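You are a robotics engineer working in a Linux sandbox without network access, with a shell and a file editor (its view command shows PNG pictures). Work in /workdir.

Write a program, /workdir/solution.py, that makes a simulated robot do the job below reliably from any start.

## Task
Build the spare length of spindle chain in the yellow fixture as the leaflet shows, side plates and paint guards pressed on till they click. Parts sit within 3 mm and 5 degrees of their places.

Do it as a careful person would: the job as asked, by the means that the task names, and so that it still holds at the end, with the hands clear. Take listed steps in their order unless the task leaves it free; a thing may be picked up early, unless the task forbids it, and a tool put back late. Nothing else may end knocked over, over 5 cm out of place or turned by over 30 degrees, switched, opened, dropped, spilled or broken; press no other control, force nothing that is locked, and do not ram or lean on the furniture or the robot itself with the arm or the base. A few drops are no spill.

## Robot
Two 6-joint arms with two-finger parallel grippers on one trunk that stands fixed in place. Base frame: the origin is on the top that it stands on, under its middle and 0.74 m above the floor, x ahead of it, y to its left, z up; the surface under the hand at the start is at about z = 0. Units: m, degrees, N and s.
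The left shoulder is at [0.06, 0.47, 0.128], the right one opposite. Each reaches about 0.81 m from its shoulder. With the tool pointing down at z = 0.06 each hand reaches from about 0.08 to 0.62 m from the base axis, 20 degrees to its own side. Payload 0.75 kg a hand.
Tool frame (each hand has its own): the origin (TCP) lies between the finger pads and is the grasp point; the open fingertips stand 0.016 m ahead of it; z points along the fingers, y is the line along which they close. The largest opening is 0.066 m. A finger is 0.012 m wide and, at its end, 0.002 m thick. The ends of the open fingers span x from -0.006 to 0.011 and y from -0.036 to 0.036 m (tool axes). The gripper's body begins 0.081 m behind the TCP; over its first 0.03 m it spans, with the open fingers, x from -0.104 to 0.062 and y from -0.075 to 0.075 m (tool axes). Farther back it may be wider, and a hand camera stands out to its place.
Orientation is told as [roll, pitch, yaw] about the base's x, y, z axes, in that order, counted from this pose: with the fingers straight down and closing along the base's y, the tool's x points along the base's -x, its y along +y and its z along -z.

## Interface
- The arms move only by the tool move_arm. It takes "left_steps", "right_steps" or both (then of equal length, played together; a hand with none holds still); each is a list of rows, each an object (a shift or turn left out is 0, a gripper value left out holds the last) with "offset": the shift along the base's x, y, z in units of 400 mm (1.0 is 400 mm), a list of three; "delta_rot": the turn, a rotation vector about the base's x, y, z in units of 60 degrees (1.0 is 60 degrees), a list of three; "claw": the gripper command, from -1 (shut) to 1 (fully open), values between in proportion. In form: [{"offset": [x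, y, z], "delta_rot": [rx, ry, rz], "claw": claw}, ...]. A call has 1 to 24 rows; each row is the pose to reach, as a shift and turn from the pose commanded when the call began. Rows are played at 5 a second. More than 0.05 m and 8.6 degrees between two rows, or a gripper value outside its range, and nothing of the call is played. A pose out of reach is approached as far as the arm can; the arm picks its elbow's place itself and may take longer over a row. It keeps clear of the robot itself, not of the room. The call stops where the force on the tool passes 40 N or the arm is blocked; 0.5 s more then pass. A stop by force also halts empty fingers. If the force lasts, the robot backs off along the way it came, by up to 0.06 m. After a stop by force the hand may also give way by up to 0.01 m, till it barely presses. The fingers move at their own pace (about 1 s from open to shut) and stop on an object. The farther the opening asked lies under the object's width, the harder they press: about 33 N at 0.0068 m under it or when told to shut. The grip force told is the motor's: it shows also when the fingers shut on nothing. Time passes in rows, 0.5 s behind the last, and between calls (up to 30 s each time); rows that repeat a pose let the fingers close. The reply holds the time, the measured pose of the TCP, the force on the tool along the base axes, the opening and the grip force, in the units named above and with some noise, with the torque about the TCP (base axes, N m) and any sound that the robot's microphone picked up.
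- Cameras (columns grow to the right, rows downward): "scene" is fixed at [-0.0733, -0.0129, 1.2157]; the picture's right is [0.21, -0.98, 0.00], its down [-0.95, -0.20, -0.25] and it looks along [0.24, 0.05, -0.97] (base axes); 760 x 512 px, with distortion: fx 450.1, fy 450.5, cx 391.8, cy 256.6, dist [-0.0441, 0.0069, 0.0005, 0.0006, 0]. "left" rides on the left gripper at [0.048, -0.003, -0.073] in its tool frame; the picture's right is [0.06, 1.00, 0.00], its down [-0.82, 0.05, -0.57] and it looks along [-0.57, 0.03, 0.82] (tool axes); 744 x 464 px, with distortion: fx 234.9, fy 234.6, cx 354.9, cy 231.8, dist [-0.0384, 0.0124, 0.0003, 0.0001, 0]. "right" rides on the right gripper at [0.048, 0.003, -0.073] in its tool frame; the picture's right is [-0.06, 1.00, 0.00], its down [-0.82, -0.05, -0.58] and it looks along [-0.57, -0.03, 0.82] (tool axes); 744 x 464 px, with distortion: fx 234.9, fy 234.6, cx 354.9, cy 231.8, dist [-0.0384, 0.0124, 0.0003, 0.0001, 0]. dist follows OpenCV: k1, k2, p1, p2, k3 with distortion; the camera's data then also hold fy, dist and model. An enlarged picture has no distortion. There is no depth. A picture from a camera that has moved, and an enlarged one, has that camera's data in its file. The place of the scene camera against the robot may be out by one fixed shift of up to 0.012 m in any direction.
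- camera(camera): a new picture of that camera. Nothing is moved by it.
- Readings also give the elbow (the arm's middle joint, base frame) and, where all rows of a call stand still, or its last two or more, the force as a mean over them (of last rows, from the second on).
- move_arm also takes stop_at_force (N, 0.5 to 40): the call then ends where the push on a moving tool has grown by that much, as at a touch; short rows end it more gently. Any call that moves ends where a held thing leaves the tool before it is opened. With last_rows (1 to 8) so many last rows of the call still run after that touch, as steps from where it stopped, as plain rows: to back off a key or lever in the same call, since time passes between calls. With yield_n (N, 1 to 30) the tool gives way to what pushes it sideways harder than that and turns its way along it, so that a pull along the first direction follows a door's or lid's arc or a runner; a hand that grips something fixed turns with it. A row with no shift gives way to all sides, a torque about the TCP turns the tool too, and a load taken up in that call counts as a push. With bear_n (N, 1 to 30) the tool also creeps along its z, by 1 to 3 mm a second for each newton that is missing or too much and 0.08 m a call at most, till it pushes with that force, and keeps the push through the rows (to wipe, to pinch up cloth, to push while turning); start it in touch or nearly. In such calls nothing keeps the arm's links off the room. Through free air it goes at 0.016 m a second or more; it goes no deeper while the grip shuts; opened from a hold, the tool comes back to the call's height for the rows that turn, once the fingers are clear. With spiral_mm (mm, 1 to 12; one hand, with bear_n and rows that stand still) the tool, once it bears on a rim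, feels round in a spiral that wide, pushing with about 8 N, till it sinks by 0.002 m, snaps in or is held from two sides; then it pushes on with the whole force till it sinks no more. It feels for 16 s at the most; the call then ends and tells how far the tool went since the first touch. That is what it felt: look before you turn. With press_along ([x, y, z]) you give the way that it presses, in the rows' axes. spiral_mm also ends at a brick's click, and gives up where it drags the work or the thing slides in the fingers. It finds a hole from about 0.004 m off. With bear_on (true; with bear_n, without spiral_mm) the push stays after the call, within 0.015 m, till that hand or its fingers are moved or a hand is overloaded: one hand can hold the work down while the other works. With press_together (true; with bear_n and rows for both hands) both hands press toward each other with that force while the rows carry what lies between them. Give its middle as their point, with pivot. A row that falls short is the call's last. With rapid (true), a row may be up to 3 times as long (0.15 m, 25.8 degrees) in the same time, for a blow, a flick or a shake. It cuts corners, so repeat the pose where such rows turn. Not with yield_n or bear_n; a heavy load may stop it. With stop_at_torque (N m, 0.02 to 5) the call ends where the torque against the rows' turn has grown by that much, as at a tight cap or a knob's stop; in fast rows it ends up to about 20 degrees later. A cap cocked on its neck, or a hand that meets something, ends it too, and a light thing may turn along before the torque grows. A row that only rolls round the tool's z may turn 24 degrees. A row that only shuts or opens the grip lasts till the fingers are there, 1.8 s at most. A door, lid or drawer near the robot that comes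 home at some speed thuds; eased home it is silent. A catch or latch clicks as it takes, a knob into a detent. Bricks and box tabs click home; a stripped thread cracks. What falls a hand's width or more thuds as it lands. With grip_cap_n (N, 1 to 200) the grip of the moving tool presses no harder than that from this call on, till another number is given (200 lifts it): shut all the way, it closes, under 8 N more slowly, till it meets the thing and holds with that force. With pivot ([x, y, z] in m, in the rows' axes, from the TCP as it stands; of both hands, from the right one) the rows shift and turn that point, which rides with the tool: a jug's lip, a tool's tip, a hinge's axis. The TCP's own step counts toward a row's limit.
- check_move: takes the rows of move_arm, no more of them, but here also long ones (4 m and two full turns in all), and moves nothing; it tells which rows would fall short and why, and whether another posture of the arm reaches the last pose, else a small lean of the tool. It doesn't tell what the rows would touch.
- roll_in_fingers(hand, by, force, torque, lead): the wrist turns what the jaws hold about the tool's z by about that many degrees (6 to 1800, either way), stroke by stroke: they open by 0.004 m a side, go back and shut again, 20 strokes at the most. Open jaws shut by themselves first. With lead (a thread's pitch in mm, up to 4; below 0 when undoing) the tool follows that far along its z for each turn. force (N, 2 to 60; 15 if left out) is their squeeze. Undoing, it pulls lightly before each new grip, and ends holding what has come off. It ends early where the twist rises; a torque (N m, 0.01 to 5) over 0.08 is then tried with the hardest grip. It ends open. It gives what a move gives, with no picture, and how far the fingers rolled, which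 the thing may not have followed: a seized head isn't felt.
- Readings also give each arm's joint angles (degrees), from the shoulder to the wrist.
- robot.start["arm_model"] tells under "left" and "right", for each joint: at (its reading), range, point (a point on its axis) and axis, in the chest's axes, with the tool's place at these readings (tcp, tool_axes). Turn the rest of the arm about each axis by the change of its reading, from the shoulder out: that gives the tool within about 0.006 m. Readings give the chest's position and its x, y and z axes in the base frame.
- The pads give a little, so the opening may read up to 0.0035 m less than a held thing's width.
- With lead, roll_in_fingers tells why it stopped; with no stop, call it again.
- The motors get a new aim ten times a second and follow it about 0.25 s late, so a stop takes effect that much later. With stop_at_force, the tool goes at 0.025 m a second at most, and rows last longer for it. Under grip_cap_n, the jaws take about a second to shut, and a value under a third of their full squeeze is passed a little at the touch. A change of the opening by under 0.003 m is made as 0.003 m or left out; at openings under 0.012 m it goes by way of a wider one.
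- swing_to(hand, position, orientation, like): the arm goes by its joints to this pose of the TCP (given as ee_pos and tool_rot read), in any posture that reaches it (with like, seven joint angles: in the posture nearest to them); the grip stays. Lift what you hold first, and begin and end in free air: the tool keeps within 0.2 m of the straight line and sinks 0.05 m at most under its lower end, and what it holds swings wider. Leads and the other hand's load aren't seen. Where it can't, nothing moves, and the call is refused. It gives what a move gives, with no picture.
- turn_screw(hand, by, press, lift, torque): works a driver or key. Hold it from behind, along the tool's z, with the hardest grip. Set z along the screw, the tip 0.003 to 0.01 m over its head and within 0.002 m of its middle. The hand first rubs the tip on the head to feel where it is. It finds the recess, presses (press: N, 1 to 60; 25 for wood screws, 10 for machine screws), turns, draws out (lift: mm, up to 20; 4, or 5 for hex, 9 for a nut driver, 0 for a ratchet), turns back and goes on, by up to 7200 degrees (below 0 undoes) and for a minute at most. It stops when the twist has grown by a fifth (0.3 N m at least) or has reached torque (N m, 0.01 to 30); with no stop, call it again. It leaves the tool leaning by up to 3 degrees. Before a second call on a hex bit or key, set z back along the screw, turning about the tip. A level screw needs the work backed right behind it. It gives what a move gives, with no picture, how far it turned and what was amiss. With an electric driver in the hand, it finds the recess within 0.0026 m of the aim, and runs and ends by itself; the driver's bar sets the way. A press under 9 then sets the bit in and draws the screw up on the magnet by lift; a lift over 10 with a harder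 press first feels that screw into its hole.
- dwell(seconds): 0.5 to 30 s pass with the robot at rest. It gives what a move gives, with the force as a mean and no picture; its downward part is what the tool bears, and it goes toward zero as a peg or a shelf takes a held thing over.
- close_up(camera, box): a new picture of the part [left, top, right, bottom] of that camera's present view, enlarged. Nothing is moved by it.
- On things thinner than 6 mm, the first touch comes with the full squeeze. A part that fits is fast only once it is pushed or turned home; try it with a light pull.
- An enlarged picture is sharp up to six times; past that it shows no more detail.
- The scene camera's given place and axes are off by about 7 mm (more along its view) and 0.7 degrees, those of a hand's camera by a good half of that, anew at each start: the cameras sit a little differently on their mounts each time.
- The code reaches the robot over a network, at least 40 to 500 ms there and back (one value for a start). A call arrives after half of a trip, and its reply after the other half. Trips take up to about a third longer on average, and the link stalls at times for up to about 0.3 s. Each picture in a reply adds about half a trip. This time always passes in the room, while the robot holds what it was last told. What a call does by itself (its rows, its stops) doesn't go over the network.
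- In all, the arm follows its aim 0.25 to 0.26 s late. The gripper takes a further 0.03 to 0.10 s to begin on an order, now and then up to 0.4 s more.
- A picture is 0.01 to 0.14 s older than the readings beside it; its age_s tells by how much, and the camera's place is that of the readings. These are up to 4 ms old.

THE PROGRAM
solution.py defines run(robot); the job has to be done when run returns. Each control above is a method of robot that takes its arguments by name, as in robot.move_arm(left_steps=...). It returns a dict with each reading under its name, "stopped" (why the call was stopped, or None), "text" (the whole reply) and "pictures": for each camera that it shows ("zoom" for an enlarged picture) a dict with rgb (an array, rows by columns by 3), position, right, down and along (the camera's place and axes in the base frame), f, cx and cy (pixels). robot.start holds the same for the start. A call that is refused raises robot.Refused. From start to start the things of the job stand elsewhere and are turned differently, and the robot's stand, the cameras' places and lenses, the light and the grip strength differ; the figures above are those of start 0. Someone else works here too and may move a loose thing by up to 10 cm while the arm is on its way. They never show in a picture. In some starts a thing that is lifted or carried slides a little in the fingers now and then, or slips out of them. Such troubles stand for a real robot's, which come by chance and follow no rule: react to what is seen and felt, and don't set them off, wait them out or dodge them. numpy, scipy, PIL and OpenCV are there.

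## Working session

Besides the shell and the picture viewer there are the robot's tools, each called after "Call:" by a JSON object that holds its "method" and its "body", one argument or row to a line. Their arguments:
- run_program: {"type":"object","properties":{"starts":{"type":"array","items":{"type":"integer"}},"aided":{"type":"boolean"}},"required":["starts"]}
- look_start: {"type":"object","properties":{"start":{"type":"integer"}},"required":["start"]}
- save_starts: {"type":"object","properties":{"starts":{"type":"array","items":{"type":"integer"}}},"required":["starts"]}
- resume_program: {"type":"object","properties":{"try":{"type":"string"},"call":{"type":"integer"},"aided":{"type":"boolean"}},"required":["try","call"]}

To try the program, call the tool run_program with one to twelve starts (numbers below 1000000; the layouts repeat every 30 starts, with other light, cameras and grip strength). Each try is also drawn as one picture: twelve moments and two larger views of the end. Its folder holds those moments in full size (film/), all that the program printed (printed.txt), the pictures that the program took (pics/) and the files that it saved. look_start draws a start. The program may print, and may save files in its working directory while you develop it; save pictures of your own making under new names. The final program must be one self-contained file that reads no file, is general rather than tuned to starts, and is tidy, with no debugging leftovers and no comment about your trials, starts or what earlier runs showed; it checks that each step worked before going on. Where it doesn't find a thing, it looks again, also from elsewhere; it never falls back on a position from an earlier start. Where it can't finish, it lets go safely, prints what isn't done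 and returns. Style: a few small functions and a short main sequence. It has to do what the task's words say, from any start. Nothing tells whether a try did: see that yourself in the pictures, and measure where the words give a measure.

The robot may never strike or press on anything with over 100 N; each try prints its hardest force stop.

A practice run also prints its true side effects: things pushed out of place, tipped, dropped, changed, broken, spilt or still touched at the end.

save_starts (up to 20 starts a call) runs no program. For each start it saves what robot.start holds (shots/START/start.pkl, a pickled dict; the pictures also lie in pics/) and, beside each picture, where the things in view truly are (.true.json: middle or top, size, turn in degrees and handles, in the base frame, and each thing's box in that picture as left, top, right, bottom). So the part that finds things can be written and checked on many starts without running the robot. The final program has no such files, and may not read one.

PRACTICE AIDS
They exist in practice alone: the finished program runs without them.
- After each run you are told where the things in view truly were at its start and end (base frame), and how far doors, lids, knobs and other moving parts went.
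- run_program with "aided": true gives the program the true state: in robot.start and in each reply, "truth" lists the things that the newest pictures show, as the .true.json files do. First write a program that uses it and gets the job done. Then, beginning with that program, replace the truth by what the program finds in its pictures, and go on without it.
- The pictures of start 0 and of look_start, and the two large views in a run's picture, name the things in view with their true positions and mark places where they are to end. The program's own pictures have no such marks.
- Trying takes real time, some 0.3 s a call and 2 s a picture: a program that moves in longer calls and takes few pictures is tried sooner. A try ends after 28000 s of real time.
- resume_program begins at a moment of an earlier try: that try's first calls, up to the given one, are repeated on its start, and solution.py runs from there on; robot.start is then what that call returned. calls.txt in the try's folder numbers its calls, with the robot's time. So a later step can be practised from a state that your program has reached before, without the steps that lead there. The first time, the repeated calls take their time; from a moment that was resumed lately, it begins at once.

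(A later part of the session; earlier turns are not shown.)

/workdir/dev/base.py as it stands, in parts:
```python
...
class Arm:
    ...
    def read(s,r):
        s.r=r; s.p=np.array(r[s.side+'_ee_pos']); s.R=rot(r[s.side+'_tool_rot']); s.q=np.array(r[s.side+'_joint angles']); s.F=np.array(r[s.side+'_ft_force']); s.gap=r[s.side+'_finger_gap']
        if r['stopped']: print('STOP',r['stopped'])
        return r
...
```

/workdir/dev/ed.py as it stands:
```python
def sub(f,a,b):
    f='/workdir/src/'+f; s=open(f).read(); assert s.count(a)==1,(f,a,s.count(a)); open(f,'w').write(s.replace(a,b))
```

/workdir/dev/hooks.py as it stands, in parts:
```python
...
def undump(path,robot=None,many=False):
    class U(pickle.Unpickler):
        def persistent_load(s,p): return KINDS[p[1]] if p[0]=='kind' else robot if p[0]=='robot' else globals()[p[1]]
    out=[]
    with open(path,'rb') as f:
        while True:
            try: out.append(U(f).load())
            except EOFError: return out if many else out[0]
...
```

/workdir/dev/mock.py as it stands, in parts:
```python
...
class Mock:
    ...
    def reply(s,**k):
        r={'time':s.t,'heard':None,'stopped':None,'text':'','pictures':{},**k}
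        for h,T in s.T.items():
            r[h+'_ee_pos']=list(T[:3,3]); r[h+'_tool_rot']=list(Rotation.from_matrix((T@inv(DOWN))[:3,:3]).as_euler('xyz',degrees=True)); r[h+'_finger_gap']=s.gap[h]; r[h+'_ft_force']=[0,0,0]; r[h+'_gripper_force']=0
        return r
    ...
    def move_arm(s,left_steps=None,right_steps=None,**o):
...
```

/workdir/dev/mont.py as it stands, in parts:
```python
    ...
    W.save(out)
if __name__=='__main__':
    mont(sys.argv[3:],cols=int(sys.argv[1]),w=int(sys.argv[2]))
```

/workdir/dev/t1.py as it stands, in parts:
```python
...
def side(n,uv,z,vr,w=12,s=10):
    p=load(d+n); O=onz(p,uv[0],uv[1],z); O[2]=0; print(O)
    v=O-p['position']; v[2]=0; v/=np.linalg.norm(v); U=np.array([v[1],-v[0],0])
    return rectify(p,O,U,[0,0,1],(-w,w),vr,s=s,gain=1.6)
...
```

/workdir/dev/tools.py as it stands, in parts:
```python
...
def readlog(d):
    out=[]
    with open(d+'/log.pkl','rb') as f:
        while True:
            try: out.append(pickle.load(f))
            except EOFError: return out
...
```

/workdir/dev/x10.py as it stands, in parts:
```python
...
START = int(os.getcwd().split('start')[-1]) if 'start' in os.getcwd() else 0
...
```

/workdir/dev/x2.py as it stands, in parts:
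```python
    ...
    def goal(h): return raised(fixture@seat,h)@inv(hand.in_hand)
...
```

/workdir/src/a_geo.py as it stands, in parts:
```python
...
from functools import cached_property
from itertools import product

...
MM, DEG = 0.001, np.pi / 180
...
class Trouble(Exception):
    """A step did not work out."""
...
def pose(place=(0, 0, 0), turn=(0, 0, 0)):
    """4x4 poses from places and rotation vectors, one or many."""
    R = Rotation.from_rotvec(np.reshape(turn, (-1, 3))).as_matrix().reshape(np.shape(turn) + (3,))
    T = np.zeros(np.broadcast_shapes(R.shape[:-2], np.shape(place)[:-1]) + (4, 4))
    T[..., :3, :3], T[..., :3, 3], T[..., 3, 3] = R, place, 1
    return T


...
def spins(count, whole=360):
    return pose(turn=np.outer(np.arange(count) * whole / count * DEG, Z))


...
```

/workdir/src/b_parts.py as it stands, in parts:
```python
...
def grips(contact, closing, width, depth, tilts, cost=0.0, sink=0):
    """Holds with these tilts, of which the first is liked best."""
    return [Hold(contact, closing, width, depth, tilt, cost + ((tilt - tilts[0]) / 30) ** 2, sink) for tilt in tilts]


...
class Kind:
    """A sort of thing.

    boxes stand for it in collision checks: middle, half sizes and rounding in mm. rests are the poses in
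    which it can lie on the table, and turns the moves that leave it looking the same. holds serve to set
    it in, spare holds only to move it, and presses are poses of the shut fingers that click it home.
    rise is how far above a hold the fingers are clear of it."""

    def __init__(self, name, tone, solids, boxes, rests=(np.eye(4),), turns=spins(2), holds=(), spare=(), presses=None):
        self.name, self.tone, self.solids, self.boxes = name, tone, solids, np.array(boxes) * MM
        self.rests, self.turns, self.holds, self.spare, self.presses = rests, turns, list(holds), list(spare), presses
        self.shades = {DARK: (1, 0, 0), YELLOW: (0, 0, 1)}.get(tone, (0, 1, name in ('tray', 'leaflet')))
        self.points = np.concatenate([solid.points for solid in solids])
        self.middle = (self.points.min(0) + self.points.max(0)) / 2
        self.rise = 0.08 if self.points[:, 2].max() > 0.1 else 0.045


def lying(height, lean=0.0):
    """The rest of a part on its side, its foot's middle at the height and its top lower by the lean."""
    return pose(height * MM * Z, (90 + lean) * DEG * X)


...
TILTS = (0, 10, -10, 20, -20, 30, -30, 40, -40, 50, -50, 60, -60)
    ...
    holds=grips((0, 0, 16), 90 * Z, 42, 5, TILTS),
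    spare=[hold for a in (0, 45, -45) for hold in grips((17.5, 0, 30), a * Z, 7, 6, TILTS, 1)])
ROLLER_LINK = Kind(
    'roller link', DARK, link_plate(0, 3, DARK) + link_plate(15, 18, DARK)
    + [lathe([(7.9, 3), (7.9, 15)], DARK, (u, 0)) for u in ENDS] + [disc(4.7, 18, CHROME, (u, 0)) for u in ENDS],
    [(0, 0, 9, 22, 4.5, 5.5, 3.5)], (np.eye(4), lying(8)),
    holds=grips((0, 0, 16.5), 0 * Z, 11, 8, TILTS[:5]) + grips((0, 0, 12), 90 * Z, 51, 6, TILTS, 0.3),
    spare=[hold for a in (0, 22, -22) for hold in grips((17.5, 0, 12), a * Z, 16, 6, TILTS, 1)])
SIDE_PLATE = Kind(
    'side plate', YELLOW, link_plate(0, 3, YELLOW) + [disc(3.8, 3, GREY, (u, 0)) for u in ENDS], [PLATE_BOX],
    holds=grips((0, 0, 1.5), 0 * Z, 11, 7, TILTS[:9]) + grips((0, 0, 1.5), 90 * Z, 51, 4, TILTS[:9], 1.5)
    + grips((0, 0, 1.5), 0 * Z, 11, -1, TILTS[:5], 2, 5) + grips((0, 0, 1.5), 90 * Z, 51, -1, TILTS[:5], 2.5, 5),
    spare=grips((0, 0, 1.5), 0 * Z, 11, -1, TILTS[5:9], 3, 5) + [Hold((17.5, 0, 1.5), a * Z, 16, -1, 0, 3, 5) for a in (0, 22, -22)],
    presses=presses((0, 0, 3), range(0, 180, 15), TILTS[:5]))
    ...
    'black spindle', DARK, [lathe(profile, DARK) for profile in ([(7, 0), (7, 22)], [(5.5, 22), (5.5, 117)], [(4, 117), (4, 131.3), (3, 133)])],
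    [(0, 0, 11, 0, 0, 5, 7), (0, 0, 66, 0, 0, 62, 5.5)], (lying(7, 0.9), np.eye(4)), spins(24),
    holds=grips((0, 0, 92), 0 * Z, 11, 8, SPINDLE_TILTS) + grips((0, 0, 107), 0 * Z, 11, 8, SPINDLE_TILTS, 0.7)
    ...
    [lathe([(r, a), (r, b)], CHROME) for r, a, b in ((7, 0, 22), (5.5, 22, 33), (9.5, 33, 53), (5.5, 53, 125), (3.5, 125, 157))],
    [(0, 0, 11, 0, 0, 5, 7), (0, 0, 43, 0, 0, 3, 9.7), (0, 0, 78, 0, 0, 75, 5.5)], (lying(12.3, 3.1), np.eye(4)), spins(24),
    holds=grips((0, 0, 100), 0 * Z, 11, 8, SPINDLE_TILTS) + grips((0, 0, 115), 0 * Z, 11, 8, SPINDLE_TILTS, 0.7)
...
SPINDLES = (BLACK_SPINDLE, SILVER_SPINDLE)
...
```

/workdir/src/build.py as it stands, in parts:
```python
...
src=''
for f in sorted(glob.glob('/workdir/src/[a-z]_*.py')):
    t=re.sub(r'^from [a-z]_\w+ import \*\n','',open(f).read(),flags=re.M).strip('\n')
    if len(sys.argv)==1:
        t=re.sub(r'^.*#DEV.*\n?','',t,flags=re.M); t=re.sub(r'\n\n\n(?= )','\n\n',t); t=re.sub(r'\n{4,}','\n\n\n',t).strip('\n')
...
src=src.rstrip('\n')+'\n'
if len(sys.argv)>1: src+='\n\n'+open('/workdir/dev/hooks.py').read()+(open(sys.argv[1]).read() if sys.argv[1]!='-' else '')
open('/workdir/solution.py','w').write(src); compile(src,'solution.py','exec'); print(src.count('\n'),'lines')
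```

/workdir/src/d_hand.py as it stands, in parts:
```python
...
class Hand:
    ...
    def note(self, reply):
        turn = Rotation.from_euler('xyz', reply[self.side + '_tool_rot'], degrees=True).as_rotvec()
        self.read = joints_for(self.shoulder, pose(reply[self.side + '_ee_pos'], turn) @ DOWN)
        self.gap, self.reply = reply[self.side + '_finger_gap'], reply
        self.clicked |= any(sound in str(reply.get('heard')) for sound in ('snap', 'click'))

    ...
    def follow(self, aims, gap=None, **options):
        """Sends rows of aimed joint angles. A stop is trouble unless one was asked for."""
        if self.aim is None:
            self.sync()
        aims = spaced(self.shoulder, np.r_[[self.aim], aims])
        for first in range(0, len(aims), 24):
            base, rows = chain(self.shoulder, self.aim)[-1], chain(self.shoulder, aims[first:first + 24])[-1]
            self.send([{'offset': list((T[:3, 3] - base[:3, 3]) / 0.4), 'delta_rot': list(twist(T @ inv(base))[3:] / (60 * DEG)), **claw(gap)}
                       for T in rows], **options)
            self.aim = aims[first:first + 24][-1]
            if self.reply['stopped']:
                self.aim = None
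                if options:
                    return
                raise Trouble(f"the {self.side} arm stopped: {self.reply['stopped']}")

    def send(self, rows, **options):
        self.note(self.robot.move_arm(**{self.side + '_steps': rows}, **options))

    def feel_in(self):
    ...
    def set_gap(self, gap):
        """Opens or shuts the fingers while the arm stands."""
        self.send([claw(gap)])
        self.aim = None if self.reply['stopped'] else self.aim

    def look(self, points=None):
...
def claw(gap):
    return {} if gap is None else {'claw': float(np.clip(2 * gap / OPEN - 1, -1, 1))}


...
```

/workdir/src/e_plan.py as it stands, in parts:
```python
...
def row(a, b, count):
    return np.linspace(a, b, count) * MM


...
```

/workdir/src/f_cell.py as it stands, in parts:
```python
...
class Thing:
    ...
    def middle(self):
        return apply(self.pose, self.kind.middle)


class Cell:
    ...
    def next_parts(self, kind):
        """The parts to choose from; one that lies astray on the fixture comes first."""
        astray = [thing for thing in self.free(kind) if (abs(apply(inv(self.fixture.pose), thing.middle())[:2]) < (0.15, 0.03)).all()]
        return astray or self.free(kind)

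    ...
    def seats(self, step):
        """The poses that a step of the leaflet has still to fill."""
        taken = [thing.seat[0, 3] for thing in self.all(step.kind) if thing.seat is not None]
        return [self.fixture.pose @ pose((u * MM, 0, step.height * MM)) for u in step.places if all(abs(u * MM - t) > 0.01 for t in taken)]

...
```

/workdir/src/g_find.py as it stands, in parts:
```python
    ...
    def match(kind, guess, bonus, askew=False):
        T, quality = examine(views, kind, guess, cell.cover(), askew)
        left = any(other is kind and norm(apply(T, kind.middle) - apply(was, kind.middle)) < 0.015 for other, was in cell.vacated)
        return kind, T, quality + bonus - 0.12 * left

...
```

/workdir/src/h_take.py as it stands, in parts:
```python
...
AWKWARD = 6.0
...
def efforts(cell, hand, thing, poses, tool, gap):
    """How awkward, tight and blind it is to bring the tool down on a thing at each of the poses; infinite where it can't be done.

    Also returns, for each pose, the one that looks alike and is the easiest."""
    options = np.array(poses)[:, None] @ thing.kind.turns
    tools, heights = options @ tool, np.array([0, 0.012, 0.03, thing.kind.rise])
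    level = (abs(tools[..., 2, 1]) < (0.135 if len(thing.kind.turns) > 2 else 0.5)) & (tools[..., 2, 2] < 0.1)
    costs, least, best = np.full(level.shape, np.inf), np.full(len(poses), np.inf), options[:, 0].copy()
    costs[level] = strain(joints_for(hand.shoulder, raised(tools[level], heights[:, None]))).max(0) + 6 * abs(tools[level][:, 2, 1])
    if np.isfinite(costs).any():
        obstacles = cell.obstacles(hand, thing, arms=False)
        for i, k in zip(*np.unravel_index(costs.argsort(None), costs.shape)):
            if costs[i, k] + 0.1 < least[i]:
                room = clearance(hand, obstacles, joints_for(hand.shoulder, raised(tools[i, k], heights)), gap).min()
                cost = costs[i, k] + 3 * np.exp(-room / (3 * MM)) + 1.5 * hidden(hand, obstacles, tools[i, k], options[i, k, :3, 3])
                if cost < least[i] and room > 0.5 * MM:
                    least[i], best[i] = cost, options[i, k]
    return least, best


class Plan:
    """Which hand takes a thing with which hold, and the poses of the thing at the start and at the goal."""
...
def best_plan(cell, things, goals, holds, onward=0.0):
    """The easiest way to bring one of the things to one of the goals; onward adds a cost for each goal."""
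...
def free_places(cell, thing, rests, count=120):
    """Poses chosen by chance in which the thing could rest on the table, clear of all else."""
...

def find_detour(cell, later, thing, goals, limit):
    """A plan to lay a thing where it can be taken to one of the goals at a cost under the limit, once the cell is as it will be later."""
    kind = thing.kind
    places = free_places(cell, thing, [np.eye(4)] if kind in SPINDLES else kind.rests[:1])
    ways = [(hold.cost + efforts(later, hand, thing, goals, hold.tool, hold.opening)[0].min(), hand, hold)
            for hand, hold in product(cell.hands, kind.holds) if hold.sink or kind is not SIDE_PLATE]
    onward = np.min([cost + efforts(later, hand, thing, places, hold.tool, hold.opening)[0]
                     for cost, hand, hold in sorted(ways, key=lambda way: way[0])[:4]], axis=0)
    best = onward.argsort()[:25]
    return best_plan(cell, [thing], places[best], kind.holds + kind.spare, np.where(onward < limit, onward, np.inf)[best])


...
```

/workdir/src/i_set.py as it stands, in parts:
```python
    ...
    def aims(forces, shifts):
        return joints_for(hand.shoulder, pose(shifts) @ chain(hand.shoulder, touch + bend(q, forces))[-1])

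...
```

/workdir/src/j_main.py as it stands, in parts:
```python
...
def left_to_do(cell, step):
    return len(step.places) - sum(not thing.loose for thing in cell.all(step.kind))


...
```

```bash
cd /workdir; for s in 1 10 14 32 34 35 38 41 45 47; do echo "== $s: $(ls runs/021_start$s/cell*.pkl | sed 's/.*cell//;s/.pkl//' | sort -n | tail -4 | tr '\n' ' ')"; done; echo; grep -h "slipped" runs/01[678]_*/notes.txt runs/021_*/notes.txt | wc -l; grep "slipped" runs/01[678]_*/notes.txt runs/021_*/notes.txt | cut -c1-140; cat dev/u.py; cat dev/ed.py
```

```text
== 1: 445 489 535 580 
== 10: 264 310 356 357 
== 14: 51 60 104 106 
== 32: 105 114 139 140 
== 34: 358 404 423 427 
== 35: 49 59 103 106 
== 38: 49 59 134 137 
== 41: 252 255 280 281 
== 45: 889 937 983 1027 
== 47: 193 227 276 278 

0
import sys; sys.path.insert(0,'/workdir/src')
import glob,pickle,json,time
import numpy as np,cv2
from PIL import Image
from tools import load,readlog,hcat
np.set_printoptions(linewidth=220,suppress=True,precision=2)
class Fake:
    def __init__(s,d):
        s.log=readlog(d); s.start=s.log[0][3]
def rgb(view): return np.clip(view.colour-12,0,255).astype(np.uint8)
def overlay(M,view,items,k=1,gain=1.0):
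    im=cv2.resize(rgb(view),None,fx=k,fy=k,interpolation=cv2.INTER_CUBIC); eye=np.linalg.inv(view.camera())
    if gain!=1: im=(255*(im/255.)**(1/gain)).astype(np.uint8)
    for n,(solids,T) in enumerate(items):
        cover=[(s,eye@t) for j,(s,t) in enumerate(items) if j!=n]
        for p in M.outline(view,solids,eye@T,cover,spacing=5/k)[1]:
            cv2.circle(im,tuple(np.round(((p+.5)*k-.5)*16).astype(int)),9,[(255,0,0),(255,0,255),(0,0,255)][n%3],-1,cv2.LINE_AA,4)
    return im
def picfiles(d):
    ns=[l[0] for l in readlog(d) if l[1] in ('camera','close_up')]
    fs=sorted(glob.glob(d+'/pics/*.png'),key=lambda f:int(f.split('/')[-1].split('_')[0]))
    fs=fs[len(fs)-len(ns):]
    return dict(zip(ns,fs))
def restore(d,views):
    P=picfiles(d)
    for v in views:
        v.colour=cv2.GaussianBlur(np.array(Image.open(P[v.n]).convert('RGB')).astype(np.float32),(0,0),0.7)+12
def truth(n):
    out={}
    for f in glob.glob(f'/workdir/shots/{n}/pics/*.true.json'):
        j=json.load(open(f)); j=j if isinstance(j,list) else j.get('things',j)
        for t in j: out[(t['name'],tuple(t['centre']))]=t
    return list(out.values())
def grid(ims,cols,w=None):
    if w: ims=[cv2.resize(i,(w,int(i.shape[0]*w/i.shape[1])),interpolation=cv2.INTER_AREA) for i in ims]
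    h=max(i.shape[0] for i in ims); w=max(i.shape[1] for i in ims); W=np.zeros((h*((len(ims)+cols-1)//cols),w*cols,3),np.uint8)
    for k,i in enumerate(ims): W[k//cols*h:k//cols*h+i.shape[0],k%cols*w:k%cols*w+i.shape[1]]=i
    Image.fromarray(W).save('/workdir/pics/m.png')
def moves(M,d):
    """list of (n, side, aims[rows,6], read_before, read_after, reply, kw)"""
    out=[]; aim={}; read={}
    def rd(r,s): return M.joints_for(sh[s],M.pose(r[s+'_ee_pos'],M.Rotation.from_euler('xyz',r[s+'_tool_rot'],degrees=True).as_rotvec())@M.DOWN)
    sh={'left':np.array([.06,.47,.128]),'right':np.array([.06,-.47,.128])}
    for n,name,kw,r,_ in readlog(d):
        if name=='start':
            for s in sh: read[s]=rd(r,s)
        if name=='swing_to':
            s=kw['hand']; aim[s]=M.pose(kw['position'],M.Rotation.from_euler('xyz',kw['orientation'],degrees=True).as_rotvec())@M.DOWN; read[s]=rd(r,s)
        if name=='move_arm':
            for s in sh:
                if s+'_steps' in kw:
                    Ts=[]
                    for row in kw[s+'_steps']:
                        T=M.pose(turn=np.array(row.get('delta_rot',[0,0,0]))*60*M.DEG)@aim[s]; T[:3,3]=aim[s][:3,3]+np.array(row.get('offset',[0,0,0]))*.4; Ts.append(T)
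                    q=M.joints_for(sh[s],np.array([aim[s]]+Ts)); aim[s]=Ts[-1]; a=rd(r,s); out.append((n,s,q,read[s],a,r,kw)); read[s]=a
    return out
def sub(f,a,b):
    f='/workdir/src/'+f; s=open(f).read(); assert s.count(a)==1,(f,a,s.count(a)); open(f,'w').write(s.replace(a,b))
```

```bash
cd /workdir; grep -E "TAKE|TROUBLE|stock|laid|RETRY|OTHER" runs/021_start45/notes.txt | awk '/silver/{f=1} f' | cut -c1-230 | head -40
```

```text
443 848s TAKE silver spindle right 0 0.26 [444.8 -242.2 84.5] [252.8 -61.9 36.0]
454 866s TROUBLE forced drop 
459 874s laid F=[-2.5 -0.6 24.6] off=[9.9 13.2 21.8 2.8 -2.8 0.7]
462 882s TAKE silver spindle right 3 0.08 [442.6 -191.2 85.8] [252.8 -61.9 36.0]
465 887s TROUBLE a silver spindle is not where it was 
487 930s stock [('fix', 252, -9, 18, 0.0), ('rac', 412, -66, 4, 0.65), ('tra', 208, -243, 14, 0.64), ('lea', 570, 194, 135, 0.59), ('bla', 408, -90, 75, 0.98), ('bla', 415, -41, 76, 0.96), ('bla', 423, 9, 77, 0.93), ('bla', 430, 5
511 1009s stock [('fix', 252, -9, 18, 0.0), ('rac', 412, -66, 4, 0.65), ('tra', 208, -243, 14, 0.67), ('lea', 570, 194, 135, 0.58), ('bla', 408, -90, 75, 0.96), ('bla', 415, -41, 76, 0.94), ('bla', 423, 9, 77, 0.93), ('bla', 430, 
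511 1009s TAKE silver spindle right 0 -0.30 [400.9 -138.7 86.0] [252.8 -61.9 36.0]
537 1084s RETRY
556 1121s RETRY
575 1158s RETRY
594 1194s RETRY
613 1232s RETRY
632 1269s RETRY
651 1306s RETRY
652 1310s TROUBLE a silver spindle does not go in 
656 1316s TROUBLE the right arm stopped: stopped in row 8 (right hand): the held thing left the tool; the commanded pose is now the measured one 
681 1366s stock [('fix', 251, -10, 18, 0.0), ('rac', 408, -66, 5, 0.69), ('tra', 206, -244, 14, 0.65), ('lea', 572, 194, 133, 0.69), ('bla', 420, 9, 77, 1.01), ('bla', 428, 58, 77, 0.98), ('bla', 412, -41, 76, 0.98), ('bla', 404, 
704 1440s stock [('fix', 251, -10, 18, 0.0), ('rac', 408, -66, 5, 0.68), ('tra', 206, -244, 14, 0.63), ('lea', 570, 193, 133, 0.65), ('bla', 420, 8, 76, 0.98), ('bla', 404, -90, 75, 0.98), ('bla', 412, -41, 76, 0.97), ('bla', 428,
704 1440s TROUBLE a silver spindle is not to be found 
727 1515s stock [('fix', 251, -10, 18, 0.0), ('rac', 408, -66, 5, 0.7), ('tra', 206, -244, 14, 0.68), ('lea', 571, 193, 135, 0.6), ('bla', 404, -90, 76, 0.9), ('bla', 412, -41, 77, 0.86), ('bla', 428, 58, 78, 0.82), ('bla', 420, 8
750 1588s stock [('fix', 251, -10, 18, 0.0), ('rac', 408, -66, 5, 0.68), ('tra', 206, -244, 15, 0.67), ('lea', 570, 193, 135, 0.55), ('bla', 428, 58, 77, 0.9), ('bla', 420, 8, 77, 0.89), ('bla', 404, -90, 76, 0.89), ('bla', 413, -
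750 1588s TROUBLE a silver spindle is not to be found 
773 1662s stock [('fix', 251, -10, 18, 0.0), ('rac', 409, -66, 4, 0.69), ('tra', 206, -243, 15, 0.62), ('lea', 572, 193, 132, 0.81), ('bla', 412, -41, 76, 0.98), ('bla', 428, 58, 76, 0.98), ('bla', 404, -89, 75, 0.97), ('bla', 420
796 1736s stock [('fix', 251, -10, 18, 0.0), ('rac', 408, -66, 4, 0.67), ('tra', 206, -243, 15, 0.62), ('lea', 571, 192, 134, 0.67), ('bla', 428, 58, 76, 0.97), ('bla', 412, -40, 76, 0.97), ('bla', 420, 9, 76, 0.96), ('bla', 404, 
796 1736s TROUBLE a silver spindle is not to be found 
819 1810s stock [('fix', 251, -10, 18, 0.0), ('rac', 408, -66, 4, 0.69), ('tra', 206, -244, 15, 0.65), ('lea', 571, 193, 134, 0.62), ('bla', 420, 9, 76, 0.97), ('bla', 429, 58, 77, 0.96), ('bla', 412, -41, 76, 0.94), ('bla', 404, 
842 1885s stock [('fix', 251, -10, 18, 0.0), ('rac', 408, -66, 5, 0.68), ('tra', 206, -243, 15, 0.65), ('lea', 571, 193, 134, 0.61), ('bla', 420, 9, 76, 1.0), ('bla', 428, 58, 76, 0.99), ('bla', 412, -41, 76, 0.98), ('bla', 404, -
842 1885s TROUBLE a silver spindle is not to be found 
865 1960s stock [('fix', 251, -10, 18, 0.0), ('rac', 408, -66, 4, 0.64), ('tra', 206, -244, 16, 0.62), ('lea', 570, 192, 135, 0.69), ('bla', 420, 9, 76, 0.97), ('bla', 412, -41, 76, 0.96), ('bla', 428, 58, 76, 0.95), ('bla', 404, 
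889 2038s stock [('fix', 251, -10, 18, 0.0), ('rac', 409, -66, 4, 0.65), ('tra', 206, -243, 15, 0.65), ('lea', 570, 193, 135, 0.62), ('bla', 420, 9, 75, 0.96), ('bla', 428, 58, 76, 0.94), ('bla', 412, -40, 76, 0.93), ('bla', 404, 
889 2038s TROUBLE a silver spindle is not to be found 
913 2116s stock [('fix', 251, -10, 18, 0.0), ('rac', 408, -66, 5, 0.68), ('tra', 206, -244, 14, 0.67), ('lea', 570, 193, 134, 0.7), ('bla', 420, 9, 77, 0.99), ('bla', 412, -41, 77, 0.97), ('bla', 428, 58, 77, 0.97), ('bla', 404, -
937 2187s stock [('fix', 251, -10, 18, 0.0), ('rac', 408, -66, 5, 0.68), ('tra', 206, -244, 14, 0.68), ('lea', 572, 193, 133, 0.67), ('bla', 420, 9, 76, 0.99), ('bla', 428, 58, 76, 0.98), ('bla', 412, -41, 76, 0.98), ('bla', 404, 
937 2187s TROUBLE a silver spindle is not to be found 
960 2262s stock [('fix', 251, -10, 18, 0.0), ('rac', 409, -66, 4, 0.65), ('tra', 206, -244, 14, 0.68), ('lea', 571, 192, 133, 0.73), ('bla', 412, -40, 76, 0.99), ('bla', 420, 9, 76, 0.97), ('bla', 428, 58, 77, 0.96), ('bla', 404, 
983 2337s stock [('fix', 251, -10, 18, 0.0), ('rac', 408, -66, 4, 0.65), ('tra', 206, -244, 14, 0.69), ('lea', 570, 193, 134, 0.61), ('bla', 412, -41, 76, 0.98), ('bla', 420, 9, 76, 0.97), ('bla', 428, 58, 76, 0.95), ('bla', 404, 
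983 2337s TROUBLE a silver spindle is not to be found 
1005 2411s stock [('fix', 251, -10, 18, 0.0), ('rac', 408, -66, 4, 0.67), ('tra', 206, -244, 14, 0.68), ('lea', 569, 193, 134, 0.56), ('bla', 420, 9, 76, 0.98), ('bla', 412, -41, 76, 0.98), ('bla', 404, -90, 75, 0.98), ('bla', 428
1027 2482s stock [('fix', 251, -10, 18, 0.0), ('rac', 408, -66, 4, 0.67), ('tra', 206, -244, 13, 0.66), ('lea', 570, 193, 134, 0.55), ('bla', 420, 9, 76, 0.98), ('bla', 404, -90, 75, 0.98), ('bla', 412, -41, 76, 0.97), ('bla', 428
```

```bash
cd /workdir; grep "left the tool" runs/01[678]_*/notes.txt runs/021_*/notes.txt | cut -c1-90; echo; awk '$1>=443 && $1<=462' runs/021_start45/notes.txt | cut -c1-200; echo; awk '$1>=511 && $1<=557' runs/021_start45/notes.txt | grep -v settle | cut -c1-200; awk '$1>=640 && $1<=660' runs/021_start45/notes.txt | grep -v settle | cut -c1-200
```

```text
runs/017_start14/notes.txt:241 445s TROUBLE the right arm stopped: stopped in row 5 (right
runs/017_start3/notes.txt:213 395s TROUBLE the right arm stopped: stopped in row 6 (right 
runs/017_start5/notes.txt:142 274s TROUBLE the left arm stopped: stopped in row 13 (left h
runs/017_start8/notes.txt:122 256s TROUBLE the left arm stopped: stopped in row 6 (left ha
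runs/018_start14/notes.txt:149 256s TROUBLE the left arm stopped: stopped in row 5 (left h
runs/018_start6/notes.txt:36 89s TROUBLE the left arm stopped: stopped in row 6 (left hand
runs/018_start6/notes.txt:158 353s TROUBLE the left arm stopped: stopped in row 6 (left ha
runs/021_start32/notes.txt:114 282s TROUBLE the left arm stopped: stopped in row 6 (left h
runs/021_start45/notes.txt:656 1316s TROUBLE the right arm stopped: stopped in row 8 (righ
runs/021_start47/notes.txt:227 493s TROUBLE the left arm stopped: stopped in row 8 (left h

443 848s TAKE silver spindle right 0 0.26 [444.8 -242.2 84.5] [252.8 -61.9 36.0]
447 857s spot silver spindle 0.34 step=[1.5 -0.4 1.1 -1.2 -0.5 1.0]
450 861s spot silver spindle 0.59 step=[-1.0 -0.0 0.2 0.0 -0.5 -0.9]
452 864s gripped 10.40 miss=[-0.0 -1.0 1.6 -0.1 -0.1 -0.1] F=[0.3 -0.9 3.6]
454 866s TROUBLE forced drop 
457 870s   in fingers 0.28 [2.2 -0.7 16.3 -2.2 -2.0 0.6] 6.20
459 874s laid F=[-2.5 -0.6 24.6] off=[9.9 13.2 21.8 2.8 -2.8 0.7]
462 882s TAKE silver spindle right 3 0.08 [442.6 -191.2 85.8] [252.8 -61.9 36.0]

511 1009s stock [('fix', 252, -9, 18, 0.0), ('rac', 412, -66, 4, 0.65), ('tra', 208, -243, 14, 0.67), ('lea', 570, 194, 135, 0.58), ('bla', 408, -90, 75, 0.96), ('bla', 415, -41, 76, 0.94), ('bla', 42
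511 1009s TAKE silver spindle right 0 -0.30 [400.9 -138.7 86.0] [252.8 -61.9 36.0]
513 1041s spot silver spindle 0.46 step=[-0.1 0.3 0.4 0.0 -0.1 0.7]
516 1044s spot silver spindle 0.60 step=[-1.0 0.3 0.3 -0.0 0.1 0.9]
518 1047s gripped 10.40 miss=[-1.4 -1.7 -0.0 -3.4 -3.6 -0.1] F=[-0.1 -2.0 0.2]
519 1050s lifted 10.40
521 1052s locate 0.66 step=[-2.0 -0.5 -0.8]
521 1052s   moved [-0.8 -0.6 -0.5]
522 1052s   in fingers 0.64 [-1.5 -1.2 1.1 -2.4 3.7 0.8] 10.40
522 1052s   seat 0.66
522 1052s measure seat=[-0.0 0.1 0.0 0.0 -0.0 -0.0] off=[3.0 9.8 81.9 5.4 -0.3 1.6]
524 1055s   in fingers 0.64 [-0.3 -0.3 0.3 -0.1 -0.0 0.0] 10.40
524 1055s   seat 0.68
524 1055s measure seat=[-0.3 0.1 -0.1 0.0 -0.0 -0.0] off=[6.0 5.2 25.5 3.2 -3.0 1.4]
535 1082s entered off=[11.6 27.6 9.4 4.1 -3.2 4.3] F=[0.5 0.8 -1.2]
536 1084s down off=[16.6 44.0 -7.3 6.4 -4.5 7.1] F=[0.5 0.3 0.7] stop=False
537 1084s   in fingers 0.59 [-0.1 -0.2 -0.3 -0.2 0.1 0.5] 10.40
537 1084s   seat 0.73
537 1084s measure seat=[-0.5 -0.3 -0.3 0.0 -0.0 -0.1] off=[16.3 44.9 -6.8 6.7 -4.3 6.8]
537 1084s RETRY
540 1089s locate 0.70 step=[-1.8 0.4 -0.2]
540 1089s   moved [-0.3 -0.1 -0.1]
541 1089s   in fingers 0.66 [-0.2 0.2 -0.5 -0.2 0.2 -0.1] 10.40
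541 1089s   seat 0.70
541 1089s measure seat=[-0.2 0.0 -0.0 0.0 0.0 0.0] off=[4.2 10.6 76.4 3.1 -3.0 2.1]
543 1092s   in fingers 0.61 [0.1 0.3 0.6 0.1 0.0 0.1] 10.40
543 1092s   seat 0.70
543 1092s measure seat=[-0.3 0.6 -0.1 0.0 -0.0 -0.0] off=[6.3 5.5 24.3 3.2 -3.3 1.4]
554 1119s entered off=[11.8 25.5 10.7 3.9 -3.3 4.1] F=[-0.3 -0.4 -0.2]
555 1121s down off=[15.4 41.7 -7.7 6.1 -4.5 7.0] F=[0.0 -0.3 0.1] stop=False
556 1121s   in fingers 0.60 [-0.4 -0.3 -0.4 -0.2 -0.0 0.1] 10.40
556 1121s   seat 0.73
556 1121s measure seat=[-0.6 -0.2 -0.2 0.0 -0.0 -0.0] off=[15.9 42.6 -7.0 6.4 -4.5 7.0]
556 1121s RETRY
649 1304s entered off=[10.8 27.3 10.0 4.0 -3.2 4.2] F=[0.2 0.0 0.1]
650 1306s down off=[14.6 44.8 -8.3 6.5 -4.6 7.2] F=[-0.8 0.8 -0.3] stop=False
651 1306s   in fingers 0.58 [-0.3 -0.2 -0.2 0.0 -0.0 0.3] 10.40
651 1306s   seat 0.72
651 1306s measure seat=[-0.3 0.2 -0.3 0.0 -0.0 -0.1] off=[14.7 45.1 -7.7 6.7 -4.6 7.0]
651 1306s RETRY
652 1310s TROUBLE a silver spindle does not go in 
655 1314s   in fingers 0.63 [2.2 -0.4 -1.4 0.2 -0.6 -0.1] 10.40
656 1316s TROUBLE the right arm stopped: stopped in row 8 (right hand): the held thing left the tool; the commanded pose is now the measured one 
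```

```bash
cd /workdir; cat > dev/t53.py <<'E'
import sys; sys.path.insert(0,'/workdir/dev')
from u import *
d=sys.argv[1]; a,b=map(int,sys.argv[2:4])
for n,name,kw,r,_ in readlog(d):
    if a<=n<=b and name in('move_arm','swing_to'):
        s='right' if 'right_steps' in kw or kw.get('hand')=='right' else 'left'
        print(n,name,len(kw.get(s+'_steps',[])),r[s+'_ee_pos'],r[s+'_tool_rot'],r[s+'_joint angles'],'|',r['text'].split('\n')[0][:int(sys.argv[4]) if len(sys.argv)>4 else 100])
E
python3 dev/t53.py runs/021_start45 519 536 260 | awk 'NR<6 || NR>11'; grep settle runs/021_start45/notes.txt | awk '$1>=524 && $1<=535' | cut -c1-120 | sed -n '1p;2p;10p'
```

```text
519 move_arm 9 [0.4069, -0.1398, 0.1954] [5.7, -27.1, 53.0] [38.6, 7.4, 0.0, 91.4, 14.4, 57.0, -21.1] | time: 1049.5
520 move_arm 7 [0.2597, -0.0574, 0.2304] [6.0, -28.5, 59.6] [62.1, 0.7, 0.0, 93.6, 5.7, 57.2, -1.0] | time: 1051.6
523 move_arm 9 [0.2572, -0.0593, 0.1743] [3.5, -31.3, 60.8] [63.4, 0.7, 0.0, 105.3, 3.2, 42.7, -0.3] | time: 1055.2
525 move_arm 9 [0.2551, -0.0593, 0.1704] [3.3, -31.3, 61.1] [63.7, 0.7, 0.0, 105.9, 2.9, 42.0, 0.1] | time: 1058.0
526 move_arm 9 [0.2518, -0.0535, 0.172] [2.0, -30.3, 61.7] [65.1, 1.8, 0.0, 104.0, 0.4, 43.9, 2.7] | time: 1060.5
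533 move_arm 9 [0.2498, -0.0517, 0.1688] [1.9, -30.1, 62.1] [65.6, 2.2, 0.0, 104.0, 0.2, 43.7, 2.8] | time: 1077.6
534 move_arm 9 [0.2495, -0.0514, 0.1685] [2.1, -30.0, 62.0] [65.5, 2.3, 0.0, 103.9, 0.4, 43.8, 2.7] | time: 1080.0
535 move_arm 4 [0.2415, -0.0442, 0.158] [4.4, -31.6, 63.3] [65.5, 2.8, 0.0, 106.0, 5.0, 39.6, -2.0] | time: 1081.5
536 move_arm 5 [0.2325, -0.0359, 0.1405] [6.9, -32.9, 64.9] [65.5, 4.3, 0.0, 108.4, 11.4, 34.9, -8.9] | time: 1083.5
525 1058s   settle miss=[-3.1 7.6 -2.9] q=[-17.6 -14.2 35.1 59.3 -52.2 -58.5]
526 1060s   settle miss=[-5.4 10.4 -1.6] q=[-3.4 -3.4 14.8 34.0 -32.6 -32.3]
534 1080s   settle miss=[-8.1 12.0 -5.1] q=[-0.2 1.5 14.7 35.5 -34.4 -33.1]
```

```bash
cd /workdir; cat > dev/t54.py <<'E'
import sys; sys.path.insert(0,'/workdir/dev')
from u import *
import collections,re
C=collections.Counter(); ex={}
for d in sorted(glob.glob('runs/021_*')+glob.glob('runs/018_*')):
    for n,name,kw,r,_ in readlog(d):
        if name in('move_arm','swing_to'):
            for l in r['text'].split('\n'):
                if not re.match(r'(time|left_|right_|chest)',l):
                    k=re.sub(r'[-\d.]+','#',l)[:170]; C[k]+=1; ex.setdefault(k,[]).append((d[5:],n,bool(r['stopped'])))
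for k,c in C.most_common(30): print(c,k,ex[k][:3] if c<60 else '')
E
python3 dev/t54.py; python3 dev/t53.py runs/021_start45 452 470 10
```

```text
4845 left joints allow a turn about the tool's z of: [#, #] 
3976 right joints allow a turn about the tool's z of: [#, #] 
487 stops so far: #, the hardest at # N 
97 heard: snap 
37 the left tool went since the first touch: [#, #, #] [('018_start1', 53, False), ('018_start1', 67, False), ('018_start1', 93, True)]
17 stopped in row # (left hand): it sank and bears again, or is held from two sides; the commanded pose is now the measured one [('018_start1', 93, True), ('018_start1', 115, True), ('018_start15', 44, True)]
9 the right tool went since the first touch: [#, #, #] [('018_start10', 45, False), ('018_start13', 52, False), ('018_start13', 61, False)]
8 stopped in row # (right hand): the force on the tool passed its limit at # N (the readings are from after the stop); the commanded pose is now the measured one [('018_start15', 353, True), ('018_start15', 374, True), ('018_start15', 479, True)]
7 stopped in row # (left hand): the force on the tool changed by as much as was asked; the commanded pose now lies on the row's line, as far along as the tool got [('018_start15', 264, True), ('018_start16', 210, True), ('018_start16', 219, True)]
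6 stopped in row # (left hand): the held thing left the tool; the commanded pose is now the measured one [('018_start14', 149, True), ('018_start15', 123, True), ('018_start6', 36, True)]
5 stopped in row # (left hand): the force on the tool passed its limit at # N (the readings are from after the stop); the commanded pose is now the measured one [('018_start15', 395, True), ('018_start15', 415, True), ('018_start15', 437, True)]
4 stopped in row # (right hand): it sank and bears again, or is held from two sides; the commanded pose is now the measured one [('018_start18', 44, True), ('018_start7', 93, True), ('021_start41', 45, True)]
1 left hand out of reach, approached as far as the arm can: row # (row #: the arm would meet the robot's body; short by # m and # degrees) [('018_start6', 662, False)]
1 stopped in row # (right hand): the force on the tool changed by as much as was asked; the commanded pose now lies on the row's line, as far along as the tool got [('021_start16', 325, True)]
1 heard: thud [('021_start16', 829, False)]
1 right hand out of reach, approached as far as the arm can: row # (row #: the arm can't take that pose from this posture; short by # m and # degrees) [('021_start45', 460, False)]
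1 stopped in row # (right hand): the held thing left the tool; the commanded pose is now the measured one [('021_start45', 656, True)]
452 move_arm 1 [0.4499, -0.2392, 0.1179] [0.5, -21.3, -9.1] [37.1, 11.5, 0.0, 99.2, -18.1, 55.3, 54.6] | time: 863.
453 move_arm 6 [0.4488, -0.2401, 0.1565] [0.1, -21.1, -8.6] [37.1, 9.3, 0.0, 94.5, -16.8, 62.2, 51.7] | time: 865.
454 move_arm 1 [0.4491, -0.2401, 0.1589] [0.1, -21.2, -8.7] [37.1, 9.2, 0.0, 94.2, -16.8, 62.5, 51.7] | time: 866.
455 move_arm 1 [0.4492, -0.24, 0.1593] [0.2, -21.2, -8.8] [37.1, 9.2, 0.0, 94.2, -16.8, 62.5, 51.7] | time: 867.
456 move_arm 7 [0.3163, -0.1288, 0.1875] [0.7, -21.6, -1.9] [61.8, 6.0, 0.0, 93.0, -20.0, 71.5, 68.3] | time: 869.
458 move_arm 7 [0.3153, -0.1223, 0.1483] [0.2, -21.5, -1.1] [62.4, 8.7, 0.0, 97.1, -21.0, 65.6, 70.7] | time: 872.
459 move_arm 9 [0.3176, -0.1193, 0.1482] [1.6, -22.5, -1.5] [62.4, 8.5, 0.0, 97.6, -21.6, 63.8, 71.4] | time: 874.
460 move_arm 1 [0.3188, -0.1194, 0.1485] [1.6, -22.7, -1.4] [62.4, 8.5, 0.0, 97.6, -21.8, 63.7, 71.4] | time: 876.
461 move_arm 9 [0.3207, -0.1228, 0.2272] [5.0, -26.2, -2.3] [62.7, 3.1, 0.0, 90.5, -22.4, 71.3, 68.1] | time: 878.
462 move_arm 11 [0.3056, -0.4732, 0.2599] [2.0, -4.4, -1.1] [-2.4, -24.0, 0.0, 107.8, 2.1, 92.0, -1.3] | time: 881.
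463 move_arm 15 [0.4494, -0.1967, 0.194] [3.1, -33.9, 89.1] [22.1, 14.6, 0.0, 83.9, 33.9, 73.2, -75.6] | time: 885.
465 move_arm 3 [0.4489, -0.1968, 0.1936] [3.4, -33.7, 88.6] [22.2, 14.5, 0.0, 83.9, 33.7, 73.3, -75.0] | time: 887.
466 move_arm 15 [0.306, -0.474, 0.2604] [1.9, -4.2, -0.8] [-2.6, -23.8, 0.0, 107.5, 2.1, 92.2, -1.8] | time: 891.
467 move_arm 7 [0.2895, 0.1922, 0.2475] [2.6, 7.9, -25.2] [50.0, 5.9, 0.0, 79.3, 0.9, 103.1, 24.6] | time: 893.
469 move_arm 22 [0.2491, 0.2335, 0.2498] [0.0, -0.1, -172.5] [51.3, -10.7, 0.0, 97.6, 0.0, 93.0, -121.2] | time: 898.
```

```bash
cd /workdir
cat > /tmp/e1.py <<'E'
import sys; sys.path.insert(0,'/workdir/dev')
from ed import sub
sub('d_hand.py','''            self.aim = aims[first:first + 24][-1]
            if self.reply['stopped']:
                self.aim = None
                if options:
                    return
                raise Trouble(f"the {self.side} arm stopped: {self.reply['stopped']}")

    def send(self, rows, **options):
        self.note(self.robot.move_arm(**{self.side + '_steps': rows}, **options))
''','''            if self.aim is None:
                if options:
                    return
                raise Trouble(f"the {self.side} arm stopped: {self.reply['stopped'] or 'out of reach'}")
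            self.aim = aims[first:first + 24][-1]

    def send(self, rows, **options):
        """Plays rows; if they stop or fall short, the aim is no longer known."""
        self.note(self.robot.move_arm(**{self.side + '_steps': rows}, **options))
        if self.reply['stopped'] or 'out of reach' in self.reply['text']:
            self.aim = None
''')
sub('d_hand.py','''        self.send([claw(gap)])
        self.aim = None if self.reply['stopped'] else self.aim
''','''        self.send([claw(gap)])
''')
sub('b_parts.py','''    spare=[hold for a in (0, 45, -45) for hold in grips((17.5, 0, 30), a * Z, 7, 6, TILTS, 1)])''',
'''    spare=[hold for a in (0, 45, -45) for hold in grips((17.5, 0, 30), a * Z, 7, 6, TILTS, 1)]
    + [hold for tilts in ((57, 62, 52), (-48, -44)) for hold in grips((0, 0, 30), 90 * Z, 42, 0, tilts, 1, 4)]
    + [hold for u, width in ((0, 42), (17.5, 7)) for side in (96, -96)
       for hold in grips((u, 0, 22), 90 * Z, width, 2, np.add(TILTS[:7], side), 1 + u / 20, 4)])''')
sub('b_parts.py','''    [(0, 0, 9, 22, 4.5, 5.5, 3.5)], (np.eye(4), lying(8)),
''','''    [(0, 0, 9, 22, 4.5, 5.5, 3.5)], (np.eye(4), lying(8)), np.r_[spins(2), spins(2) @ pose(18 * MM * Z, np.pi * X)],
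''')
sub('b_parts.py','''    spare=[hold for a in (0, 22, -22) for hold in grips((17.5, 0, 12), a * Z, 16, 6, TILTS, 1)])''',
'''    spare=[hold for a in (0, 22, -22) for hold in grips((17.5, 0, 12), a * Z, 16, 6, TILTS, 1)]
    + [hold for tilts in ((50, 54, 46), (90, 80, 70)) for hold in grips((0, 0, 11), 90 * Z, 51, 3, tilts, 1, 2)]
    + [hold for u in (0, 17.5) for hold in grips((u, 0, 9), 90 * X, 18, 2, TILTS[:7], 1 + u / 20, 2)])''')
sub('h_take.py',"len(thing.kind.turns) > 2","len(thing.kind.turns) > 4")
sub('h_take.py','''def find_detour(cell, later, thing, goals, limit):
    """A plan to lay a thing where it can be taken to one of the goals at a cost under the limit, once the cell is as it will be later."""
    kind = thing.kind
    places = free_places(cell, thing, [np.eye(4)] if kind in SPINDLES else kind.rests[:1])
    ways = [(hold.cost + efforts(later, hand, thing, goals, hold.tool, hold.opening)[0].min(), hand, hold)
            for hand, hold in product(cell.hands, kind.holds) if hold.sink or kind is not SIDE_PLATE]
    onward = np.min([cost + efforts(later, hand, thing, places, hold.tool, hold.opening)[0]
                     for cost, hand, hold in sorted(ways, key=lambda way: way[0])[:4]], axis=0)
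    best = onward.argsort()[:25]
    return best_plan(cell, [thing], places[best], kind.holds + kind.spare, np.where(onward < limit, onward, np.inf)[best])
''','''def stopovers(cell, thing, places, goals, holds, onward=0.0):
    """The places from which a thing is the easiest to bring to one of the goals, and the cost of that."""
    ways = [(hold.cost + np.min(efforts(cell, hand, thing, goals, hold.tool, hold.opening)[0] + onward), hand, hold)
            for hand, hold in product(cell.hands, holds)]
    costs = (cost + efforts(cell, hand, thing, places, hold.tool, hold.opening)[0]
             for cost, hand, hold in sorted(ways, key=lambda way: way[0]) if cost < np.inf)
    costs = np.min([np.full(len(places), np.inf), *islice((row for row in costs if row.min() < np.inf), 4)], axis=0)
    best = costs.argsort()[:25]
    return places[best], costs[best]


def find_detour(cell, later, thing, goals, limit):
    """A plan to lay a thing where it can be taken to one of the goals at a cost under the limit, once the cell is as it will be later.

    One that has fallen over may first have to be laid where it can be stood up."""
    kind, holds = thing.kind, thing.kind.holds + thing.kind.spare
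    places = free_places(cell, thing, kind.rests[:1])
    places, costs = stopovers(later, thing, places, goals, [hold for hold in kind.holds if hold.sink or kind is not SIDE_PLATE])
    costs[costs >= limit] = np.inf
    plan = best_plan(cell, [thing], places, holds, costs)
    if plan.cost < costs.min() + 2 * AWKWARD or len(kind.rests) == 1 or costs.min() == np.inf:
        return plan
    places, costs = stopovers(cell, thing, free_places(cell, thing, kind.rests[1:]), places, holds, costs)
    return min(plan, best_plan(cell, [thing], places, holds, costs + 2), key=lambda plan: plan.cost)
''')
sub('b_parts.py',"(lying(7, 0.9), np.eye(4))","(np.eye(4), lying(7, 0.9))")
sub('b_parts.py',"(lying(12.3, 3.1), np.eye(4))","(np.eye(4), lying(12.3, 3.1))")
sub('b_parts.py',"""rests are the poses in
    which it can lie on the table, and turns""","""rests are the poses in
    which it can be on the table, the handiest first, and turns""")
sub('a_geo.py',"from itertools import product","from itertools import islice, product")
E
python3 /tmp/e1.py; grep -n "rests" src/*.py | cut -c1-170
cat > dev/t55.py <<'E'
"""offline planning test: t55.py RUN:START[:CALL] ..."""
import sys,os,glob,time,subprocess,importlib.util
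import numpy as np
def module():
    src=''
    import re
    for f in sorted(glob.glob('/workdir/src/[a-z]_*.py')): src+=re.sub(r'^from [a-z]_\w+ import \*\n','',open(f).read(),flags=re.M)+'\n\n'
    p='/tmp/sol_%d.py'%os.getpid(); open(p,'w').write(src+open('/workdir/dev/hooks.py').read())
    sp=importlib.util.spec_from_file_location('sol',p); M=importlib.util.module_from_spec(sp); sys.modules['sol']=M; sp.loader.exec_module(M); return M
M=module()
def cell_of(a):
    r,s,*c=a.split(':'); d=f'/workdir/runs/{r}_start{s}'
    n=int(c[0]) if c else sorted(int(f.split('cell')[-1][:-4]) for f in glob.glob(d+'/cell*.pkl'))[-2]
    cell=M.undump(f'{d}/cell{n}.pkl'); cell.doubt=0.0; return cell
def show(t): return f'{t.kind.name} at {np.round(t.middle()*1000)} z-axis {np.round(t.pose[:3,2],2)} x-axis {np.round(t.pose[:3,0],2)}'
def play(cell,step,verbose=True):
    """follows the plans as if they worked; returns the list of (what,cost)"""
    out=[]
    for k in range(5):
        things=cell.next_parts(step.kind)
        plan=M.best_plan(cell,things,cell.seats(step),step.kind.holds)
        if plan.cost>M.AWKWARD:
            p=min((M.find_detour(cell,cell,t,cell.seats(step),plan.cost-2) for t in things),key=lambda p:p.cost,default=M.Plan())
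            if p.hand:
                out.append(f'detour({p.hand.side[0]},h{(step.kind.holds+step.kind.spare).index(p.hold)},{p.cost:.1f},up{p.goal[2,2]:.0f})'); p.thing.pose=p.goal; continue
        out.append(f'SET({plan.cost:.1f})' if plan.hand else 'FAIL'); break
    return out
if __name__=='__main__':
    for a in sys.argv[1:]:
        cell=cell_of(a); step=next(s for s in M.LEAFLET_STEPS if M.left_to_do(cell,s)); t0=time.time()
        print(a,[show(t) for t in cell.next_parts(step.kind)]); print('   ',*play(cell,step),'%.0fs'%(time.time()-t0))
E
python3 dev/t55.py 021:14 021:10 021:32 021:35 021:38 021:41 021:47 021:34
```

```text
src/b_parts.py:40:    boxes stand for it in collision checks: middle, half sizes and rounding in mm. rests are the poses in
src/b_parts.py:45:    def __init__(self, name, tone, solids, boxes, rests=(np.eye(4),), turns=spins(2), holds=(), spare=(), presses=None):
src/b_parts.py:47:        self.rests, self.turns, self.holds, self.spare, self.presses = rests, turns, list(holds), list(spare), presses
src/g_find.py:40:    """Lays a thing that rests near T on the views; returns its pose and how good the match is, up to 1."""
src/g_find.py:132:        rests = kind.rests if kind in cell.upset else kind.rests[:kind in (PIN_LINK, ROLLER_LINK, GUARD)]
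src/g_find.py:133:        guesses += [(kind, T) for rest in rests for T in matches(top, kind, rest, allowed, 10)]
src/g_find.py:136:            guesses += [(kind, raised(T, height)) for rest in rests for T in matches(high, kind, rest, stands, 5)]
src/h_take.py:50:def free_places(cell, thing, rests, count=120):
src/h_take.py:53:    poses = pose(places, np.outer(RANDOM.uniform(-np.pi, np.pi, len(places)), Z)) @ np.array(rests)[RANDOM.integers(len(rests), size=len(places))]
src/h_take.py:75:    places = free_places(cell, thing, kind.rests[:1])
src/h_take.py:79:    if plan.cost < costs.min() + 2 * AWKWARD or len(kind.rests) == 1 or costs.min() == np.inf:
src/h_take.py:81:    places, costs = stopovers(cell, thing, free_places(cell, thing, kind.rests[1:]), places, holds, costs)
src/h_take.py:152:        places = raised(free_places(cell, hand.held, hand.held.kind.rests), drop)
src/j_main.py:51:    """Lifts the hands clear, lays down what they still hold and takes them to their rests."""
021:14 ['pin link at [  2. 116.   7.] z-axis [-0.92 -0.39 -0.05] x-axis [ 0.39 -0.92 -0.01]']
    detour(l,h64,8.7,up-0) detour(r,h53,3.5,up1) SET(0.7) 3s
021:10 ['pin link at [295. 204.   6.] z-axis [-0.85  0.52 -0.11] x-axis [-0.52 -0.85  0.  ]']
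    detour(l,h53,4.4,up1) SET(0.8) 0s
021:32 ['pin link at [343. 103.   5.] z-axis [ 0.68 -0.72 -0.1 ] x-axis [ 0.73  0.69 -0.  ]']
    detour(l,h57,8.4,up-0) detour(l,h53,4.4,up1) SET(0.9) 3s
021:35 ['pin link at [405.  41.   5.] z-axis [-0.33 -0.94 -0.1 ] x-axis [ 0.94 -0.33 -0.  ]']
    detour(l,h64,9.0,up-0) detour(l,h53,3.5,up1) SET(0.9) 3s
021:38 ['pin link at [123.  41.   6.] z-axis [-0.15  0.98 -0.1 ] x-axis [-0.99 -0.15  0.  ]']
    detour(l,h64,8.4,up-0) detour(r,h53,3.5,up1) SET(0.8) 3s
021:41 ['roller link at [207. 262.   7.] z-axis [-0.79  0.61 -0.  ] x-axis [-0.61 -0.79  0.  ]']
    detour(l,h57,3.8,up1) SET(0.7) 0s
021:47 ['roller link at [198.  63.   6.] z-axis [-0.95 -0.16 -0.28] x-axis [ 0.16 -0.99  0.03]']
    detour(l,h58,4.7,up1) SET(0.8) 1s
021:34 ['side plate at [ 206. -238.    2.] z-axis [ 0. -0.  1.] x-axis [-0.33  0.94  0.  ]']
    FAIL 1s
```

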